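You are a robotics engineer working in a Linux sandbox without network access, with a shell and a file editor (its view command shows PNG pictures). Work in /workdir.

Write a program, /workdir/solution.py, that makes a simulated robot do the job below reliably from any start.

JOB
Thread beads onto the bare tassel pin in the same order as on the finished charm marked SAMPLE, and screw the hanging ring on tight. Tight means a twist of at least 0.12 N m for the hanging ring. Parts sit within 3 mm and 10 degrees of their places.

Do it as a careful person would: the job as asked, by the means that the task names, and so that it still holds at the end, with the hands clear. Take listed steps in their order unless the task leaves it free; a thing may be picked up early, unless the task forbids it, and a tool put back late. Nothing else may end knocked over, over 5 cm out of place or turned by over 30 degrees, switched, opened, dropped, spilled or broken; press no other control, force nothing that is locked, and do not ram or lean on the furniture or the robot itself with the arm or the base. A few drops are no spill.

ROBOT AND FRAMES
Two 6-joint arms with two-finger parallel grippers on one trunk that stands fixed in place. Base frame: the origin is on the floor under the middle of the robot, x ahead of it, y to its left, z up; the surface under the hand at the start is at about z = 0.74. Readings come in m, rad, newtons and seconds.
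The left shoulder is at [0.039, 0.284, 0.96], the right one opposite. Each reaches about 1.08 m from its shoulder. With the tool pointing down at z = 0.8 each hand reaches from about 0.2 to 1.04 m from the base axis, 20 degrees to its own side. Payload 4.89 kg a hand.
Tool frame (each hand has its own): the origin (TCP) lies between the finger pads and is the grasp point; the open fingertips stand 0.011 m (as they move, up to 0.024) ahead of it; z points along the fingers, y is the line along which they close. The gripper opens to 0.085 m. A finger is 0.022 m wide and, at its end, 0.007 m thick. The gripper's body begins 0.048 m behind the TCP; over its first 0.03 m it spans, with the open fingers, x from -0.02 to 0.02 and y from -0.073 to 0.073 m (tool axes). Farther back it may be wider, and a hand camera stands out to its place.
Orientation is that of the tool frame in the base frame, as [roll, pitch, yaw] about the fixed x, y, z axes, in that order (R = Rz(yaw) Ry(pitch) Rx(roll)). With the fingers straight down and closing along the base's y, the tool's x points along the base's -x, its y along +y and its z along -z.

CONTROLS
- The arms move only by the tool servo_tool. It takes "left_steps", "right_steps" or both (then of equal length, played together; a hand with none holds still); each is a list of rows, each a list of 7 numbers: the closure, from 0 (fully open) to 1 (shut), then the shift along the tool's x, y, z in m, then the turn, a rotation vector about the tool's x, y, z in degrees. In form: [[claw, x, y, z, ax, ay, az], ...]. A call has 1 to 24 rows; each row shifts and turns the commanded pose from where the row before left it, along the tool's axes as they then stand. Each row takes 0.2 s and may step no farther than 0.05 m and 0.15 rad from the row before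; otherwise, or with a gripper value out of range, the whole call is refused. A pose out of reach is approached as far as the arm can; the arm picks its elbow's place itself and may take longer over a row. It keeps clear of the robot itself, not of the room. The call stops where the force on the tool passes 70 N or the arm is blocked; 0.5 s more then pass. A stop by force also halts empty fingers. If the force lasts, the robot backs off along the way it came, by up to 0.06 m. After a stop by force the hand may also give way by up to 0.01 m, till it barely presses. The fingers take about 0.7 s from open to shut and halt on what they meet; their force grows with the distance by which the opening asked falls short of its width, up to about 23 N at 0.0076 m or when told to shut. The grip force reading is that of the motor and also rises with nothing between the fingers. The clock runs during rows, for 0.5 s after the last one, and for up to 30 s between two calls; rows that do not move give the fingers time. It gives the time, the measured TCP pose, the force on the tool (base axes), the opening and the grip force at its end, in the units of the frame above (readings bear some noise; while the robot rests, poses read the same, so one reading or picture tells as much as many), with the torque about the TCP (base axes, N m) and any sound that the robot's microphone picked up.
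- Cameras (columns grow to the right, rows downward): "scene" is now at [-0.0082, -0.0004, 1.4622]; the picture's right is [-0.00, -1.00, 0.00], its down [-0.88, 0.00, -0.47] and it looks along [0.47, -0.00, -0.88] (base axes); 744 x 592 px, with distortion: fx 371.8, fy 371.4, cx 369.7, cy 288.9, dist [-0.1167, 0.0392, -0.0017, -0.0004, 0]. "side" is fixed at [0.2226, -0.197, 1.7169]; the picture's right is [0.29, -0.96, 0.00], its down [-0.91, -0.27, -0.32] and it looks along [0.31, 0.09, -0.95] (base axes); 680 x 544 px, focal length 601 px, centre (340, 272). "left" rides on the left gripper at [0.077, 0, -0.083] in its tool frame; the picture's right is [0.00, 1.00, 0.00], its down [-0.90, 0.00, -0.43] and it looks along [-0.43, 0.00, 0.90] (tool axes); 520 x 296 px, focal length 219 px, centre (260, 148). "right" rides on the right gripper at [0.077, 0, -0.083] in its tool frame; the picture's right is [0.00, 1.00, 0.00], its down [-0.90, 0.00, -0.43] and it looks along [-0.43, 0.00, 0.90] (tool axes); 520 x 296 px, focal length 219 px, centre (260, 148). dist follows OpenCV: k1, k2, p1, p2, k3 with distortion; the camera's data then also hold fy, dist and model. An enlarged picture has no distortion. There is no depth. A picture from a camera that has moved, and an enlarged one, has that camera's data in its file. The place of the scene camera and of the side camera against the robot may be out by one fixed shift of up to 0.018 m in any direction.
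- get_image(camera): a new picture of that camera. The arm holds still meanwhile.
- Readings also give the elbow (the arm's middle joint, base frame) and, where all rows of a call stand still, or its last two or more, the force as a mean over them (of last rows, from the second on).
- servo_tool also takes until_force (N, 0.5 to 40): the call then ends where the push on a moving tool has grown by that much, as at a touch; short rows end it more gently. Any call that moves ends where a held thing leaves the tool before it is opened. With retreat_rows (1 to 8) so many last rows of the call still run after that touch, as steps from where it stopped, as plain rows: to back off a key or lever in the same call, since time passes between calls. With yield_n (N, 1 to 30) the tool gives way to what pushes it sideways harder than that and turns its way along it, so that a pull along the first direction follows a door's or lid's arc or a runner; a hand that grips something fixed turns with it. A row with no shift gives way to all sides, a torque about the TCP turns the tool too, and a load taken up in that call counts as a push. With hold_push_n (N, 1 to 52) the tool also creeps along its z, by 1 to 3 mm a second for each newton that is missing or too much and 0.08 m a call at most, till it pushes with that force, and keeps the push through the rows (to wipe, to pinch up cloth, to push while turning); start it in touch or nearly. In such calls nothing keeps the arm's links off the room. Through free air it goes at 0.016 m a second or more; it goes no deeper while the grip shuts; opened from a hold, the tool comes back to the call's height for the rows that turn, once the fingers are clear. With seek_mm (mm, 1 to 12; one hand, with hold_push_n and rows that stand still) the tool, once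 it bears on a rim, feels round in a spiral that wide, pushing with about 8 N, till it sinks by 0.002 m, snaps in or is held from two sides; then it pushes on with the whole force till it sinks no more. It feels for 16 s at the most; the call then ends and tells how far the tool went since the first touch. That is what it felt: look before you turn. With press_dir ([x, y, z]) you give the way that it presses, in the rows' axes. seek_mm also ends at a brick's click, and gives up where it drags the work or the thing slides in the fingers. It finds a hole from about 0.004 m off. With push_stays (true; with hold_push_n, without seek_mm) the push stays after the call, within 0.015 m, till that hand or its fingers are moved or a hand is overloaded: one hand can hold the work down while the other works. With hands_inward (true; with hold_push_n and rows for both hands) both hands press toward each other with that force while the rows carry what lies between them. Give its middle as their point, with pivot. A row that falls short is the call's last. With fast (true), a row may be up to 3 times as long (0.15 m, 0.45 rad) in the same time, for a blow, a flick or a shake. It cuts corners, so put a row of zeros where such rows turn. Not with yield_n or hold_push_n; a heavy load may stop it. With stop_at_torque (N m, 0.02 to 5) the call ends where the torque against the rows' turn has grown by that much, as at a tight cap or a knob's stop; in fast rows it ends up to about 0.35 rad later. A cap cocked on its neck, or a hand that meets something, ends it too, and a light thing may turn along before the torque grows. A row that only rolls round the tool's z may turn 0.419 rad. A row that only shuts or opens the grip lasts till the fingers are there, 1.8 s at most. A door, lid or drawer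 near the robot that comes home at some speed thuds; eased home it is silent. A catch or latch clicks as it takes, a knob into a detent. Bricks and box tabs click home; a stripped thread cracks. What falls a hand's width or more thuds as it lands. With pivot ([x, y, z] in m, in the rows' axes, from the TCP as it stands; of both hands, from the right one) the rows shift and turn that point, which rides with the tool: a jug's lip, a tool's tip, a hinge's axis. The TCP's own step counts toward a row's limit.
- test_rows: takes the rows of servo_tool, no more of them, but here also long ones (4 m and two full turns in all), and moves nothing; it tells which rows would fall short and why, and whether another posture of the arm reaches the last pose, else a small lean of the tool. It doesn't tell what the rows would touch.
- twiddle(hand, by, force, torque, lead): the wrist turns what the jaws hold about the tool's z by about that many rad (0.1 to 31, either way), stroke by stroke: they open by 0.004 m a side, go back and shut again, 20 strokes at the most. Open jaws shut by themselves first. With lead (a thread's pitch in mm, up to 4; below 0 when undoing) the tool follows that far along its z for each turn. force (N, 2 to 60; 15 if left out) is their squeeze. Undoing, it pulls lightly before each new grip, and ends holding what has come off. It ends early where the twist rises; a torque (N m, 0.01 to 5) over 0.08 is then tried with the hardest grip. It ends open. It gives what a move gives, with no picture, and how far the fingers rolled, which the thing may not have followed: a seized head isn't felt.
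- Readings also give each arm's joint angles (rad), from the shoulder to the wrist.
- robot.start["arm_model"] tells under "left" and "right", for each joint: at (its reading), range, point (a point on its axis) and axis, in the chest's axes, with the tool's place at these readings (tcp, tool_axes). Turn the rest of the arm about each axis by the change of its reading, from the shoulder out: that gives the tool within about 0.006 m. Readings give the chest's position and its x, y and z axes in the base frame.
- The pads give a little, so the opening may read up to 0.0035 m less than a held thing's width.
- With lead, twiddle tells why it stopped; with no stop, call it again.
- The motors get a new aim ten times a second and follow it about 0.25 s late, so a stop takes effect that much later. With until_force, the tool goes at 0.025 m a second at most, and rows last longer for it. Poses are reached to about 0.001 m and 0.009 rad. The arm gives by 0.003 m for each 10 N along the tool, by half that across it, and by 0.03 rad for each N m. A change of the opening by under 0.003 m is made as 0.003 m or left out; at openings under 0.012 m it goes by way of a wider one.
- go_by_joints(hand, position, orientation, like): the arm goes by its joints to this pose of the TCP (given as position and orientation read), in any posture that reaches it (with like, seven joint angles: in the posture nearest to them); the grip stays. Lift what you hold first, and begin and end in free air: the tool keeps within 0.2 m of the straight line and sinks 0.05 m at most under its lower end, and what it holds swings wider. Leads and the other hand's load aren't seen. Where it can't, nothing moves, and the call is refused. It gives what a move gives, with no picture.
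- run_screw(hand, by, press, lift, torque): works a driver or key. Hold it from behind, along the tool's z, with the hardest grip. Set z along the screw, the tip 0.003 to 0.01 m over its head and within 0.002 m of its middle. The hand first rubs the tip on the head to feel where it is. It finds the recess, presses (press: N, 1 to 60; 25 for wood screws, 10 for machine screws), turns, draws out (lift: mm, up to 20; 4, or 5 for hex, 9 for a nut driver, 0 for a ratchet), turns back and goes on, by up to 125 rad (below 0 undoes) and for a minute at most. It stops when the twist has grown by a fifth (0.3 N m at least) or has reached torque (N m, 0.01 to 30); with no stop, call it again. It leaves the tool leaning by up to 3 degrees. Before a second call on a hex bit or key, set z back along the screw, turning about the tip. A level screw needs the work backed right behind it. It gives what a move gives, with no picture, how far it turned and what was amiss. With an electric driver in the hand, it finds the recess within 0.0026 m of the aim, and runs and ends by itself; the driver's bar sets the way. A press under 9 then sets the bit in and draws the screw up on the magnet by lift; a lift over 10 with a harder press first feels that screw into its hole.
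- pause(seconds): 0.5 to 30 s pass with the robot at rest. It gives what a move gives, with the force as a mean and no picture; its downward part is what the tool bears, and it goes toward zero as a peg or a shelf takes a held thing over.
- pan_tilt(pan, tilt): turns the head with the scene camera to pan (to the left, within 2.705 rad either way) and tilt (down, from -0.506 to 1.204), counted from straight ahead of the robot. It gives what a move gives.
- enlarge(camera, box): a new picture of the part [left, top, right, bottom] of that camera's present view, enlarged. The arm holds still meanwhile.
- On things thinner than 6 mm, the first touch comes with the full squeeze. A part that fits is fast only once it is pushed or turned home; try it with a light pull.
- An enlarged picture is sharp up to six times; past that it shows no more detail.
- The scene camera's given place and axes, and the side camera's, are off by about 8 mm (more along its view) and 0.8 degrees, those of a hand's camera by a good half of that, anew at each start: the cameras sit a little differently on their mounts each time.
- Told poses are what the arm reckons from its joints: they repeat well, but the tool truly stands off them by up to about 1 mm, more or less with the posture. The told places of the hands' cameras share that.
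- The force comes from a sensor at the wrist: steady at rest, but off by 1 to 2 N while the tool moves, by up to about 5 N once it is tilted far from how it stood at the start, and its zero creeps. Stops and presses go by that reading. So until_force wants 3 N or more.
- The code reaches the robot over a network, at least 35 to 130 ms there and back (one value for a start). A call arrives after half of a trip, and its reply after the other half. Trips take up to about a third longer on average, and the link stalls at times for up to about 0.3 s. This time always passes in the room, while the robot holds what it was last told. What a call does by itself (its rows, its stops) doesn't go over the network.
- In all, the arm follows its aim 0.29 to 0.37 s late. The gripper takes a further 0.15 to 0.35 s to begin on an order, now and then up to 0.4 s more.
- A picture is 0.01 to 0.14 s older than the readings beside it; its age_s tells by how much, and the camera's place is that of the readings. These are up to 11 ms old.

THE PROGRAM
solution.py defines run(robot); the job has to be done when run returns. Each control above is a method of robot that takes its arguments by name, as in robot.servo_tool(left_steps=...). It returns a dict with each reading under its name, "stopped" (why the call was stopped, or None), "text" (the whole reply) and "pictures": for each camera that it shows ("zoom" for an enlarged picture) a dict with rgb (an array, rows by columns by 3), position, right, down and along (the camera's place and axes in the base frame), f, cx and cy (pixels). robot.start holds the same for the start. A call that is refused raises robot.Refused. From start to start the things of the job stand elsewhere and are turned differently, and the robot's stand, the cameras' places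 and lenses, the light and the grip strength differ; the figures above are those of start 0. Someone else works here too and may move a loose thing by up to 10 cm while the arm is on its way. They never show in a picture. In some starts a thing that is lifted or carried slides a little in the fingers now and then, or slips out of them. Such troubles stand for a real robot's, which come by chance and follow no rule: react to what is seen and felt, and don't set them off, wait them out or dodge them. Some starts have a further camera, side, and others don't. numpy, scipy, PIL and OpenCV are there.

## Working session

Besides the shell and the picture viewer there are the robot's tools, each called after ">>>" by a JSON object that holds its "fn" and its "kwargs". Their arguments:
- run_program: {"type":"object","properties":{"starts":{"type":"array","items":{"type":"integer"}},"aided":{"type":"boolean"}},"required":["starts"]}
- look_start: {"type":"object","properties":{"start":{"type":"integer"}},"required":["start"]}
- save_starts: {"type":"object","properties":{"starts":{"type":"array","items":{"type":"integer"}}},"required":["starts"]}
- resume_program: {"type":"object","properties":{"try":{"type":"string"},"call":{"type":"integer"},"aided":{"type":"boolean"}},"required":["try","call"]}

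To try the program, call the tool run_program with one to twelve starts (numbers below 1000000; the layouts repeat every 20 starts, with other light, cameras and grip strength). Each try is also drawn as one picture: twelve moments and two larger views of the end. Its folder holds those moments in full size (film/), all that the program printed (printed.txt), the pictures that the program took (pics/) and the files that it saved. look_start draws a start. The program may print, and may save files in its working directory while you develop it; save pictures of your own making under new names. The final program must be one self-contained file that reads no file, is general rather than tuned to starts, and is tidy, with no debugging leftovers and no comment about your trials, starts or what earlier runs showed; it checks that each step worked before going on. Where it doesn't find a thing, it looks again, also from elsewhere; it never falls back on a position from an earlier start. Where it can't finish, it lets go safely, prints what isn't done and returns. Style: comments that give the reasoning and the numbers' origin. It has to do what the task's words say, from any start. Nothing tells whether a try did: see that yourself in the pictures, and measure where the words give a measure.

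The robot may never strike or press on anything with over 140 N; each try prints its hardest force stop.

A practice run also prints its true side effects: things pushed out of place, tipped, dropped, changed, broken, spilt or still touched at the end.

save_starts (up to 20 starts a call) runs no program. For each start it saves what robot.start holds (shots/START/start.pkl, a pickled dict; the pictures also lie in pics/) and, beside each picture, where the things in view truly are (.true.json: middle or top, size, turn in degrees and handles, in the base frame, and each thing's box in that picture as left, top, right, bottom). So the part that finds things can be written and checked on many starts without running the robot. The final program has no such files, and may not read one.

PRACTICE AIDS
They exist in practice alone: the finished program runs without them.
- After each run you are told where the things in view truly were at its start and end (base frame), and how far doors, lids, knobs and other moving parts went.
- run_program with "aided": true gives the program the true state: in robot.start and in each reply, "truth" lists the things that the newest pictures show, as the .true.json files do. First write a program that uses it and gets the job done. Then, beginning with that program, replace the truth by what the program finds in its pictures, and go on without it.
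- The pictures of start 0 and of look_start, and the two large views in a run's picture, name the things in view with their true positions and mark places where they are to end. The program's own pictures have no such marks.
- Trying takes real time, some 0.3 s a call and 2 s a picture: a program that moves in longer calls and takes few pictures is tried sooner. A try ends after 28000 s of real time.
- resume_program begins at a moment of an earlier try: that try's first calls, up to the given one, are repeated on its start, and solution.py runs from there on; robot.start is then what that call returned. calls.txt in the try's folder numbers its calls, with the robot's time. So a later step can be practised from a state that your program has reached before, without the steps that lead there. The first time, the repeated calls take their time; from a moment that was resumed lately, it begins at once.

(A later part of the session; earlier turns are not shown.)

```bash
cd /workdir; cat runs/016_start2/trace.txt | cut -c1-190 | head -230
```

```text
[7 t=5] calibrate left True [-1.8, 1.6, -1.5]
[12 t=5] calibrate right True [-3.5, -2.0, 8.4]
[15 t=5] settle stand_outline [634.8, -60.9, 740.0] 0.75
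[16 t=5] settle stand_outline [695.3, 108.7, 740.0] 0.57
[19 t=12] settle stand_outline [637.4, -60.2, 740.0] 0.68
[20 t=12] tip [637.7, -60.0, 977.0] moved [0.4, 0.2] 0.87 0
[23 t=14] settle stand_outline [698.3, 109.7, 740.0] 0.5
[24 t=14] stack ['gold ', 'red b', 'long ', 'black', 'rose ', 'white', 'green', 'gold ']
[27 t=17] settle stand_outline [698.5, 109.9, 740.0] 0.62
[28 t=17] stack ['gold ', 'red b', 'long ', 'black', 'rose ', 'white', 'green', 'gold ']
[31 t=22] settle board_outline [630.7, -231.8, 740.0] 0.92
[33 t=22] identify purple amethyst [624.0, -294.0, 750.0] tilt 0/0 err [0.5, -0.9, -0.0]
[34 t=22] identify red barrel [438.0, -200.0, 750.0] tilt 0/0 err [0.8, -0.5, -0.0]
[35 t=22] identify blue barrel [566.0, -226.0, 750.0] tilt 0/0 err [1.1, -0.7, -0.0]
[36 t=22] identify black disc [486.0, -368.0, 750.0] tilt 0/0 err [0.4, -1.0, 0.3]
[37 t=22] identify rose quartz [592.0, -142.0, 750.0] tilt 0/0 err [0.9, -0.6, 0.2]
[38 t=22] identify None [888.0, -214.0, 750.0] None
[42 t=26] identify white disc [708.0, -426.0, 750.0] tilt 0/0 err [0.3, 0.5, 0.6]
[43 t=26] identify long amber [766.0, -352.0, 750.0] tilt 0/0 err [0.9, 0.5, 0.2]
[44 t=26] identify None [894.0, -466.0, 750.0] None
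[48 t=31] identify green jade [454.0, 104.0, 750.0] tilt 0/0 err [1.5, -0.3, -0.0]
[49 t=31] identify gold spacer [624.0, 36.0, 750.0] tilt 0/0 err [1.2, -0.7, 0.4]
[50 t=31] identify gold spacer [548.0, -18.0, 750.0] tilt 0/0 err [1.0, -0.3, 0.4]
[51 t=31] identify hanging ring [472.0, -90.0, 750.0] tilt 0/0 err [1.2, -0.5, 0.1]
[52 t=36] fingers 31.0 31.7 z 1080.8 F [ 0.7  0.2 -0.5] Tz -0.01
[56 t=40] identify None [548.0, -20.3, 744.4] None
[56 t=40] TROUBLE in reach_for Trouble('the gold spacer is no longer where it was')
[60 t=45] identify gold spacer [548.0, -20.0, 750.0] tilt 0/0 err [-0.9, 0.0, 0.3]
[61 t=45] identify black disc [626.2, 34.3, 744.4] tilt 22/0 err [139.5, 400.9, 3.7]
[61 t=45] TROUBLE in reach_for Trouble('the gold spacer is no longer where it was')
[65 t=50] identify None [546.1, -20.0, 744.3] None
[65 t=50] TROUBLE in reach_for Trouble('the gold spacer is no longer where it was')
[69 t=55] identify gold spacer [546.0, -20.0, 750.0] tilt 0/0 err [0.2, 0.0, 0.4]
[70 t=55] identify green jade [454.5, 103.7, 747.0] tilt 0/0 err [0.7, -0.0, -0.0]
[74 t=59] identify None [547.2, -20.0, 744.4] None
[74 t=59] TROUBLE in reach_for Trouble('the gold spacer is no longer where it was')
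[78 t=64] identify gold spacer [546.0, -20.0, 750.0] tilt 0/0 err [0.9, -0.3, 0.4]
[82 t=68] identify None [547.9, -20.3, 744.4] None
[82 t=68] TROUBLE in reach_for Trouble('the gold spacer is no longer where it was')
[86 t=72] identify gold spacer [546.0, -20.0, 750.0] tilt 0/0 err [-0.2, -0.9, 0.4]
[90 t=76] identify black disc [546.8, -20.9, 744.4] tilt 19/0 err [60.5, 346.4, 3.7]
[90 t=76] TROUBLE in reach_for Trouble('the gold spacer is no longer where it was')
[96 t=83] NO ROUTE right [636.8, -102.3, 1081.2] [470.5, 188.8, 1081.7]
[96 t=83] NO ROUTE right [636.8, -102.3, 1081.2] [470.5, 188.8, 1081.7]
[96 t=83] NO ROUTE right [636.8, -102.3, 1081.2] [470.5, 188.8, 1081.7]
[96 t=83] NO ROUTE right [636.8, -102.3, 1081.2] [470.5, 188.8, 1081.7]
[96 t=83] NO ROUTE right [636.8, -102.3, 1081.2] [470.5, 188.8, 1081.7]
[96 t=83] NO ROUTE right [636.8, -102.3, 1081.2] [470.5, 188.8, 1081.7]
[96 t=83] NO ROUTE right [636.8, -102.3, 1081.2] [470.5, 188.8, 1081.7]
[96 t=83] NO ROUTE right [636.8, -102.3, 1081.2] [470.5, 188.8, 1081.7]
[96 t=83] NO ROUTE right [636.8, -102.3, 1081.2] [470.5, 188.8, 1081.7]
[96 t=83] NO ROUTE right [636.8, -102.3, 1081.2] [470.5, 188.8, 1081.7]
[96 t=83] NO ROUTE right [636.8, -102.3, 1081.2] [470.5, 188.8, 1081.7]
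[96 t=83] NO ROUTE right [636.8, -102.3, 1081.2] [470.5, 188.8, 1081.7]
[99 t=87] NO ROUTE right [693.1, 109.4, 1081.8] [460.3, 200.3, 1081.7]
[99 t=87] NO ROUTE right [693.1, 109.4, 1081.8] [460.3, 200.3, 1081.7]
[99 t=87] NO ROUTE right [693.1, 109.4, 1081.8] [460.3, 200.3, 1081.7]
[99 t=87] NO ROUTE right [693.1, 109.4, 1081.8] [460.3, 200.3, 1081.7]
[99 t=87] NO ROUTE right [693.1, 109.4, 1081.8] [460.3, 200.3, 1081.7]
[99 t=87] NO ROUTE right [693.1, 109.4, 1081.8] [460.3, 200.3, 1081.7]
[99 t=87] NO ROUTE right [693.1, 109.4, 1081.8] [460.3, 200.3, 1081.7]
[99 t=87] NO ROUTE right [693.1, 109.4, 1081.8] [460.3, 200.3, 1081.7]
[99 t=87] NO ROUTE right [693.1, 109.4, 1081.8] [460.3, 200.3, 1081.7]
[99 t=87] NO ROUTE right [693.1, 109.4, 1081.8] [460.3, 200.3, 1081.7]
[99 t=87] NO ROUTE right [693.1, 109.4, 1081.8] [460.3, 200.3, 1081.7]
[99 t=87] NO ROUTE right [693.1, 109.4, 1081.8] [460.3, 200.3, 1081.7]
[109 t=102] identify None [640.0, -570.0, 750.0] None
[110 t=102] identify None [674.0, -570.0, 750.0] None
[111 t=102] identify None [894.0, -470.0, 750.0] None
[118 t=110] identify None [896.0, 238.0, 750.0] None
[119 t=110] identify None [896.0, 164.0, 750.0] None
[120 t=110] identify None [894.0, 80.0, 750.0] None
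[121 t=110] identify None [896.0, 122.0, 750.0] None
[122 t=110] identify None [894.0, 46.0, 750.0] None
[123 t=110] identify None [894.0, 6.0, 750.0] None
[124 t=110] identify None [894.0, -112.0, 750.0] None
[125 t=110] identify None [896.0, -72.0, 750.0] None
[126 t=110] identify None [896.0, -44.0, 750.0] None
[134 t=123] identify None [894.0, -474.0, 750.0] None
[135 t=123] identify None [892.0, -500.0, 750.0] None
[139 t=129] identify None [886.0, 156.0, 750.0] None
[140 t=129] identify None [896.0, -76.0, 750.0] None
[141 t=129] identify None [894.0, -148.0, 750.0] None
[142 t=129] identify None [894.0, -178.0, 750.0] None
[143 t=129] identify None [896.0, -6.0, 750.0] None
[150 t=138] identify blue barrel [568.0, -230.0, 750.0] tilt 0/0 err [-1.3, -1.6, -0.1]
[151 t=138] identify green jade [452.0, 102.0, 750.0] tilt 0/0 err [-0.2, -1.8, 0.1]
[152 t=138] identify rose quartz [596.0, -148.0, 750.0] tilt 0/0 err [-1.1, -1.8, 0.2]
[153 t=138] identify gold spacer [544.0, -20.0, 750.0] tilt 0/0 err [-1.1, -1.4, 0.3]
[154 t=138] identify gold spacer [620.0, 34.0, 750.0] tilt 0/0 err [-1.2, -2.1, 0.4]
[155 t=138] identify hanging ring [468.0, -90.0, 750.0] tilt 0/0 err [-1.0, -1.4, 0.2]
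[159 t=144] identify gold spacer [545.9, -21.4, 744.3] tilt 0/0 err [-0.8, 0.3, 0.1]
[159 t=144] == grip gold spacer right lean 0 [0.0, 0.0, 21.4] [0.5, 0.6, 1.8, 0.0, 0.0, 1.3]
[163 t=151] fingers 0 18.7 z 766.1 F [0.4 0.6 0.7] Tz 0.01
[165 t=153] held gold spacer [-0.8, 0.0, 22.3] moved [-0.4, -0.1, 0.3] turned [0.1 0.5 0. ] 0.87
[165 t=153]    inspect tilt 1/0 err [0.1, -0.5, -1.1]
[168 t=156] tip [637.9, -59.9, 977.0] moved [0.2, 0.1] 0.73 0
[170 t=157] held gold spacer [-0.7, 0.0, 22.4] moved [0.1, 0.0, 0.0] turned [ 0.1 -0.3 -0. ] 0.85
[170 t=157]    inspect tilt 0/0 err [0.1, -0.1, -1.1]
[171 t=160] put_on entered 7.5 F [ 0.   0.3 -0.1]
[173 t=165] fingers 31.0 30.8 z 933.2 F [0.2 0.5 0.1] Tz 0.0
[175 t=167] identify gold spacer [637.9, -59.9, 856.0] tilt 0/0 err [-0.3, -0.2, -0.2]
[179 t=169] identify None [894.0, -120.0, 750.0] None
[180 t=169] identify None [896.0, -170.0, 750.0] None
[181 t=169] identify None [896.0, -56.0, 750.0] None
[182 t=169] identify None [896.0, -74.0, 750.0] None
[186 t=174] identify purple amethyst [626.0, -292.0, 750.0] tilt 0/0 err [-1.0, 0.2, 0.1]
[187 t=174] identify black disc [486.0, -368.0, 750.0] tilt 0/0 err [-1.2, 0.5, 0.3]
[191 t=178] identify None [896.0, 170.0, 750.0] None
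[192 t=178] identify None [896.0, -80.0, 750.0] None
[193 t=178] identify None [866.0, 74.0, 750.0] None
[197 t=182] identify long amber [766.0, -348.0, 750.0] tilt 0/0 err [1.1, 0.8, 0.2]
[198 t=182] identify white disc [708.0, -424.0, 750.0] tilt 0/0 err [0.4, 1.0, 0.5]
[199 t=182] identify None [894.0, -466.0, 750.0] None
[210 t=197] identify red barrel [436.0, -202.0, 750.0] tilt 0/0 err [-0.2, -1.1, 0.0]
[211 t=197] identify None [596.0, -84.0, 750.0] None
[212 t=200] fingers 33.0 34.1 z 1083.0 F [ 0.8  0.4 -0.3] Tz -0.01
[216 t=202] identify None [474.0, -354.0, 750.0] None
[217 t=202] identify red barrel [435.8, -202.1, 749.0] tilt 0/0 err [-0.2, 0.5, -0.2]
[217 t=202] == grip red barrel right lean 0 [0.0, 0.0, 18.3] [0.2, 0.3, 2.3, 0.0, 0.0, -0.6]
[221 t=210] fingers 0 20.5 z 767.5 F [0.  0.5 0.3] Tz 0.0
[223 t=212] held red barrel [0.1, 0.0, 18.7] moved [0.1, 0.4, -0.1] turned [0. 0. 0.] 0.96
[223 t=212]    inspect tilt 0/0 err [0.3, -0.6, -0.1]
[226 t=216] tip [638.0, -60.0, 977.0] moved [0.1, -0.1] 0.88 0
[228 t=219] held red barrel [0.2, 0.0, 18.6] moved [0.1, -0.0, -0.1] turned [0. 0. 0.] 0.94
[228 t=219]    inspect tilt 0/0 err [0.1, -0.3, -0.5]
[230 t=220] held red barrel [0.2, 0.0, 18.6] moved [-0.0, -0.0, 0.0] turned [ 0. -0.  0.] 0.94
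[230 t=220]    inspect tilt 0/0 err [-0.1, 0.5, -0.7]
[231 t=222] put_on entered 8.1 F [-0.1  0.6  0.5]
[233 t=227] fingers 33.0 33.2 z 934.5 F [ 0.6  0.2 -0.1] Tz 0.0
[235 t=229] identify red barrel [638.0, -60.0, 869.5] tilt 0/0 err [-0.7, -0.1, -0.6]
[236 t=231] fingers 39.0 39.2 z 1032.6 F [ 0.1  0.7 -0.5] Tz -0.01
[240 t=234] identify long amber [767.1, -348.2, 755.2] tilt 0/0 err [-0.2, 0.2, 0.1]
[240 t=234] == grip long amber right lean 0 [0.0, 0.0, 16.0] [-0.1, 0.8, 1.5, 0.0, 0.0, -0.4]
[244 t=242] fingers 0 26.4 z 771.0 F [ 0.1  0.8 -0.1] Tz 0.01
[246 t=244] held long amber [-0.1, -0.1, 16.1] moved [-0.1, 0.0, 0.2] turned [ 0.1  0.7 -0. ] 0.83
[246 t=244]    inspect tilt 1/1 err [-0.1, 0.2, 0.1]
[249 t=247] tip [637.9, -60.3, 977.0] moved [-0.2, -0.4] 0.89 0
[251 t=248] held long amber [0.3, -0.2, 15.7] moved [0.4, -0.0, -0.4] turned [ 0.1 -0.2 -0. ] 0.88
[251 t=248]    inspect tilt 0/1 err [-0.4, -0.4, 0.2]
[253 t=249] held long amber [0.3, -0.2, 15.7] moved [0.0, -0.0, -0.0] turned [ 0. -0. -0.] 0.89
[253 t=249]    inspect tilt 0/0 err [-0.8, -0.3, 0.2]
[254 t=252] put_on entered 8.4 F [ 0.3  0.6 -0.5]
[256 t=257] fingers 39.0 39.2 z 935.1 F [0.2 0.2 0. ] Tz 0.0
[258 t=259] identify long amber [637.9, -60.3, 893.5] tilt 0/0 err [-0.1, -0.8, -0.3]
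[259 t=261] fingers 35.0 35.2 z 1035.6 F [ 0.4  0.5 -1. ] Tz -0.02
[263 t=264] identify black disc [483.8, -368.5, 744.3] tilt 0/0 err [-0.1, -0.0, -0.4]
[263 t=264] == grip black disc right lean 0 [0.0, 0.0, 21.7] [-0.2, 0.3, 2.4, 0.0, 0.0, -0.5]
[267 t=271] fingers 0 22.4 z 764.6 F [0.5 0.3 0. ] Tz 0.0
[269 t=273] held black disc [-0.5, 0.0, 21.0] moved [-0.2, -0.3, 0.0] turned [-0.3  0.6 -0.1] 0.89
[269 t=273]    inspect tilt 0/0 err [0.3, 0.2, -1.4]
[272 t=277] tip [638.0, -60.2, 977.0] moved [0.1, 0.1] 0.89 0
[274 t=278] held black disc [-0.5, 0.0, 20.9] moved [0.0, 0.0, -0.1] turned [ 0.1 -0.6  0.2] 0.96
[274 t=278]    inspect tilt 1/1 err [0.4, 0.3, -0.7]
[275 t=281] put_on entered 7.3 F [ 0.3  0.8 -0.1]
[277 t=286] fingers 35.0 35.2 z 935.4 F [0.2 0.5 0.1] Tz -0.01
[279 t=288] identify black disc [638.0, -60.2, 913.0] tilt 0/0 err [0.4, -0.6, -0.4]
[283 t=291] identify None [610.0, -194.0, 750.0] None
[284 t=291] identify None [590.9, -145.8, 756.2] None
[285 t=291] identify None [590.9, -145.8, 756.2] None
[285 t=291] TROUBLE in reach_for Trouble('the rose quartz is no longer where it was')
[289 t=295] identify rose quartz [612.0, -208.0, 750.0] tilt 0/0 err [-0.4, -1.4, 0.2]
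[293 t=298] identify rose quartz [610.6, -207.4, 756.2] tilt 0/0 err [-1.5, 0.1, 0.7]
[293 t=298] == grip rose quartz right lean 0 [0.0, 0.0, 16.2] [0.1, 0.6, 1.9, 0.0, 0.0, 0.7]
[297 t=305] fingers 0 22.0 z 772.5 F [ 0.   0.4 -0.1] Tz 0.0
[299 t=307] held rose quartz [-0.1, -0.0, 15.7] moved [-0.7, 0.1, -0.1] turned [-0.9 30.6  0.2] 0.55
[299 t=307]    inspect tilt 30/0 err [-0.6, 0.8, 0.3]
[302 t=311] tip [638.0, -59.7, 977.0] moved [0.0, 0.4] 0.92 0
[304 t=312] held rose quartz [0.3, 0.1, 14.8] moved [0.4, 0.1, -0.9] turned [ 0.1 43.9 -0.2] 0.52
[304 t=312]    inspect tilt 44/31 err [-1.9, -0.3, -0.0]
[306 t=314] held rose quartz [0.2, 0.2, 15.0] moved [-0.1, 0.1, 0.2] turned [ 0.1 -0.9 -0.2] 0.57
[306 t=314]    inspect tilt 1/75 err [-1.4, -0.4, -0.8]
[307 t=316] STOP stopped in row 9 (right hand): the force on the tool changed by as much as was asked; the commanded pose now l
[311 t=319] tip [637.0, -60.0, 977.0] moved [-1.0, -0.3] 0.77 0
[313 t=320] held rose quartz [-0.1, 0.0, 15.0] moved [-0.3, -0.2, 0.0] turned [  0.2 -43.7  -0.1] 0.53
[313 t=320]    inspect tilt 44/74 err [-0.8, -0.5, -1.0]
[315 t=322] held rose quartz [0.1, 0.0, 15.0] moved [0.2, 0.0, -0.0] turned [-0.4 44.6  0.6] 0.54
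[315 t=322]    inspect tilt 44/31 err [-1.8, 0.2, 1.0]
[317 t=324] held rose quartz [0.2, 0.3, 15.2] moved [0.2, 0.3, 0.2] turned [-0.1 -3.5  0.5] 0.53
[317 t=324]    inspect tilt 3/74 err [-2.1, 0.2, -1.2]
[318 t=326] STOP stopped in row 8 (right hand): the force on the tool changed by as much as was asked; the commanded pose now l
[322 t=328] tip [635.6, -60.4, 977.0] moved [-1.4, -0.4] 0.82 0
[324 t=330] held rose quartz [-0.3, -0.0, 15.3] moved [-0.5, -0.3, 0.1] turned [  0.4 -41.5  -0.3] 0.54
[324 t=330]    inspect tilt 41/71 err [-0.8, -0.0, -0.9]
[326 t=332] held rose quartz [0.3, 0.0, 14.6] moved [0.6, 0.0, -0.6] turned [ 0.7  2.1 -0.4] 0.57
[326 t=332]    inspect tilt 2/30 err [-2.4, -0.2, 0.6]
[328 t=333] held rose quartz [-0.2, 0.1, 15.5] moved [-0.4, 0.1, 0.9] turned [-0.6 43.3  0.7] 0.57
[328 t=333]    inspect tilt 43/33 err [-1.3, 0.2, -0.6]
[330 t=335] held rose quartz [-0.2, 0.2, 15.6] moved [-0.0, 0.1, 0.1] turned [-0.1 -0.4  0.2] 0.56
[330 t=335]    inspect tilt 0/75 err [-1.0, 0.2, -0.5]
[332 t=336] held rose quartz [-0.2, 0.3, 15.7] moved [-0.0, 0.0, 0.1] turned [-0.2 -1.5  0.4] 0.54
[332 t=336]    inspect tilt 2/75 err [-0.4, -0.2, -0.4]
[332 t=336] TROUBLE in line_up Trouble('the rose quartz would not line up with the pin')
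[336 t=345] STOP stopped in row 10 (right hand): the force on the tool changed by as much as was asked; the commanded pose now 
[337 t=346] fingers 36.0 35.6 z 767.0 F [0.3 0.9 0.3] Tz 0.0
[338 t=348] set down [529.1, -58.5, 814.9]
[342 t=350] identify rose quartz [529.7, -57.5, 751.3] tilt 0/0 err [-0.7, -0.3, 0.5]
[346 t=353] identify rose quartz [529.3, -56.3, 750.5] tilt 0/0 err [-0.5, -0.3, 0.6]
[346 t=353] == grip rose quartz right lean 0 [0.0, 0.0, 16.2] [0.4, 0.6, 1.9, 0.0, 0.0, 0.2]
[350 t=360] fingers 0 22.0 z 766.8 F [0.3 0.7 0.2] Tz 0.0
[352 t=362] held rose quartz [0.9, -0.0, 15.6] moved [0.3, -0.3, -0.7] turned [-0.2  0.1 -0. ] 0.81
[352 t=362]    inspect tilt 0/1 err [-1.4, -0.5, 0.5]
[355 t=365] tip [638.0, -59.9, 977.0] moved [2.4, 0.5] 0.86 0
[357 t=366] held rose quartz [1.1, -0.0, 15.2] moved [0.2, 0.0, -0.4] turned [-0.   0.3  0.2] 0.7
[357 t=366]    inspect tilt 0/0 err [-1.6, -0.5, 1.4]
[359 t=367] held rose quartz [1.2, -0.0, 15.1] moved [0.1, -0.0, -0.1] turned [-0.3  0.4  0.2] 0.72
[359 t=367]    inspect tilt 1/0 err [-1.6, -0.7, 1.4]
[360 t=370] put_on entered 8.6 F [ 0.3  0.6 -0.1]
[362 t=374] fingers 36.0 35.6 z 944.6 F [0.6 0.4 0.3] Tz 0.0
[364 t=376] identify rose quartz [638.0, -59.9, 927.5] tilt 0/0 err [-1.0, 0.2, -0.1]
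[368 t=381] identify white disc [707.4, -425.0, 744.5] tilt 0/0 err [-0.7, 0.3, 0.4]
[368 t=381] == grip white disc right lean -10 [8.0, 0.0, 21.2] [-0.2, 0.7, 1.7, 0.0, -0.2, 1.4]
[372 t=388] fingers 0 22.4 z 766.9 F [0.4 0.9 0.4] Tz 0.0
[374 t=390] held white disc [7.4, -0.0, 21.7] moved [-0.3, 1.2, 0.3] turned [-0.7  0.6  0.1] 0.9
[374 t=390]    inspect tilt 1/1 err [-0.4, 0.4, -1.0]
[377 t=395] tip [637.7, -59.6, 977.0] moved [-0.3, 0.3] 0.75 0
[379 t=396] held white disc [7.6, -0.0, 21.4] moved [0.2, -0.0, -0.3] turned [-0.6  0.5  0.1] 0.68
[379 t=396]    inspect tilt 1/1 err [0.2, -0.2, -0.2]
[380 t=400] put_on entered 8.8 F [ 1.   0.7 -0.4]
[382 t=403] fingers 35.0 35.2 z 966.4 F [ 1.2  0.8 -0.4] Tz -0.02
[384 t=405] identify white disc [637.7, -59.6, 942.0] tilt 0/0 err [-0.0, 0.4, -0.2]
[385 t=407] fingers 31.0 31.2 z 1032.0 F [ 0.6  1.1 -0.7] Tz -0.03
[389 t=410] identify green jade [452.8, 102.2, 747.1] tilt 0/0 err [-0.2, 0.2, 0.1]
[389 t=410] == grip green jade right lean 0 [0.0, 0.0, 18.4] [0.7, 0.7, 1.7, 0.0, 0.0, 1.0]
[393 t=417] fingers 0 17.6 z 765.0 F [0.4 0.5 0. ] Tz 0.01
[395 t=419] held green jade [-0.1, 0.0, 17.7] moved [0.1, 0.3, -0.2] turned [-0.4  0.7  0. ] 0.92
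[395 t=419]    inspect tilt 1/0 err [-1.0, 0.1, 0.2]
[398 t=422] tip [638.1, -60.1, 977.0] moved [0.4, -0.5] 0.73 0
[400 t=424] held green jade [-1.3, -0.0, 19.0] moved [-1.2, -0.0, 1.3] turned [ 0.3 -0.9  0.1] 0.78
[400 t=424]    inspect tilt 1/0 err [0.6, -0.7, -1.6]
```

```bash
cd /workdir; cat runs/016_start2/trace.txt | cut -c1-190 | tail -n +231 | grep -v "identify None \[\(89\|88\)" | uniq | head -80; python dev/ov.py '016_start2' 3 520 52 90
```

```text
[402 t=425] held green jade [-1.4, -0.0, 19.0] moved [-0.1, -0.0, 0.1] turned [0.3 0.1 0. ] 0.77
[402 t=425]    inspect tilt 0/0 err [0.4, -0.2, -1.8]
[403 t=428] put_on entered 7.7 F [ 0.2  0.6 -0.1]
[405 t=431] fingers 31.0 31.2 z 974.4 F [0.2 0.8 0.4] Tz 0.01
[407 t=432] identify green jade [638.1, -60.1, 953.5] tilt 0/0 err [0.2, 0.8, -0.5]
[411 t=438] identify None [623.8, 32.9, 744.4] None
[411 t=438] TROUBLE in reach_for Trouble('the gold spacer is no longer where it was')
[415 t=442] identify gold spacer [624.0, 34.0, 750.0] tilt 0/0 err [0.7, -0.3, 0.5]
[419 t=446] identify None [660.0, 64.0, 750.0] None
[420 t=446] identify None [625.7, 34.7, 744.5] None
[420 t=446] TROUBLE in reach_for Trouble('the gold spacer is no longer where it was')
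[424 t=450] identify gold spacer [624.0, 34.0, 750.0] tilt 0/0 err [0.5, -0.7, 0.5]
[425 t=450] identify None [600.0, -58.0, 750.0] None
[429 t=454] identify None [625.5, 34.3, 744.5] None
[429 t=454] TROUBLE in reach_for Trouble('the gold spacer is no longer where it was')
[433 t=458] identify gold spacer [624.0, 34.0, 750.0] tilt 0/0 err [0.5, -0.2, 0.5]
[437 t=462] identify None [658.0, 62.0, 750.0] None
[438 t=462] identify None [625.5, 34.8, 744.5] None
[438 t=462] TROUBLE in reach_for Trouble('the gold spacer is no longer where it was')
[442 t=467] identify gold spacer [626.0, 34.0, 750.0] tilt 0/0 err [0.9, -0.7, 0.5]
[446 t=470] identify None [625.9, 34.3, 744.5] None
[446 t=470] TROUBLE in reach_for Trouble('the gold spacer is no longer where it was')
[450 t=474] identify gold spacer [624.0, 34.0, 750.0] tilt 0/0 err [0.4, -0.4, 0.5]
[454 t=478] identify None [658.0, 62.0, 750.0] None
[455 t=478] identify None [625.4, 34.6, 744.5] None
[455 t=478] TROUBLE in reach_for Trouble('the gold spacer is no longer where it was')
[459 t=483] identify gold spacer [624.0, 34.0, 750.0] tilt 0/0 err [0.6, -0.9, 0.5]
[463 t=487] identify None [658.0, 62.0, 750.0] None
[464 t=487] identify None [625.6, 34.1, 744.5] None
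[464 t=487] TROUBLE in reach_for Trouble('the gold spacer is no longer where it was')
[468 t=491] identify gold spacer [624.0, 34.0, 750.0] tilt 0/0 err [0.9, -0.4, 0.5]
[472 t=495] identify None [660.0, 64.0, 750.0] None
[473 t=495] identify None [625.9, 34.6, 744.5] None
[473 t=495] TROUBLE in reach_for Trouble('the gold spacer is no longer where it was')
```

View /workdir/dev/v.png

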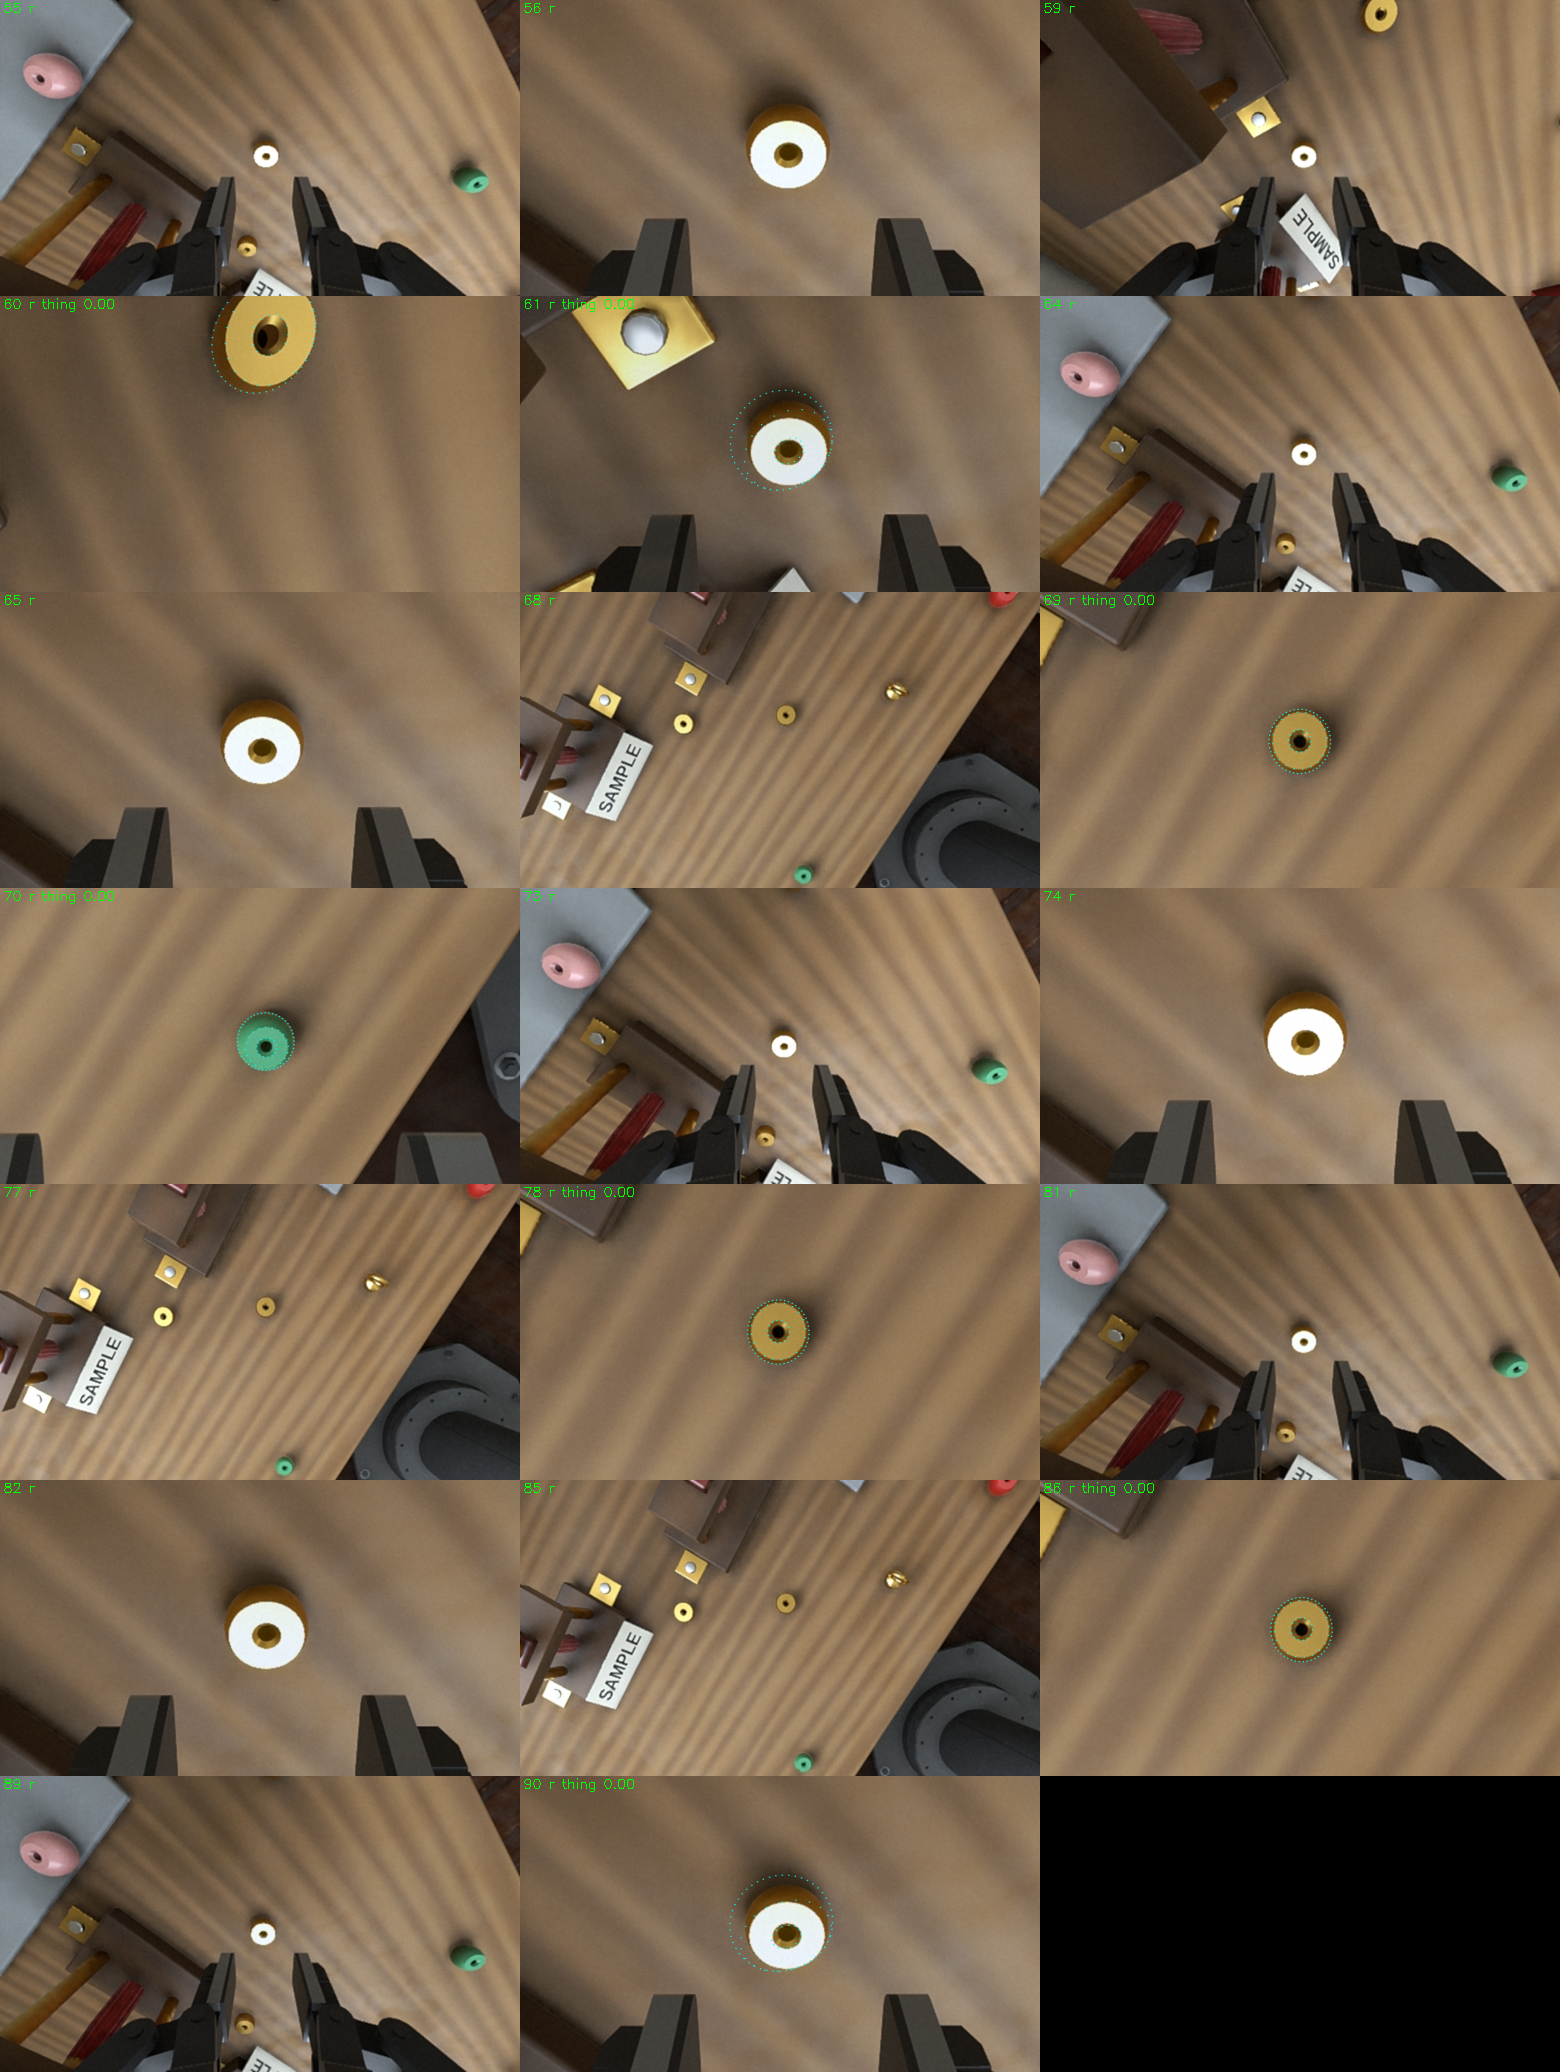

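```bash
cd /workdir; python dev/ov.py '016_start2' 3 520 293 360
```

```text
(no output)
```

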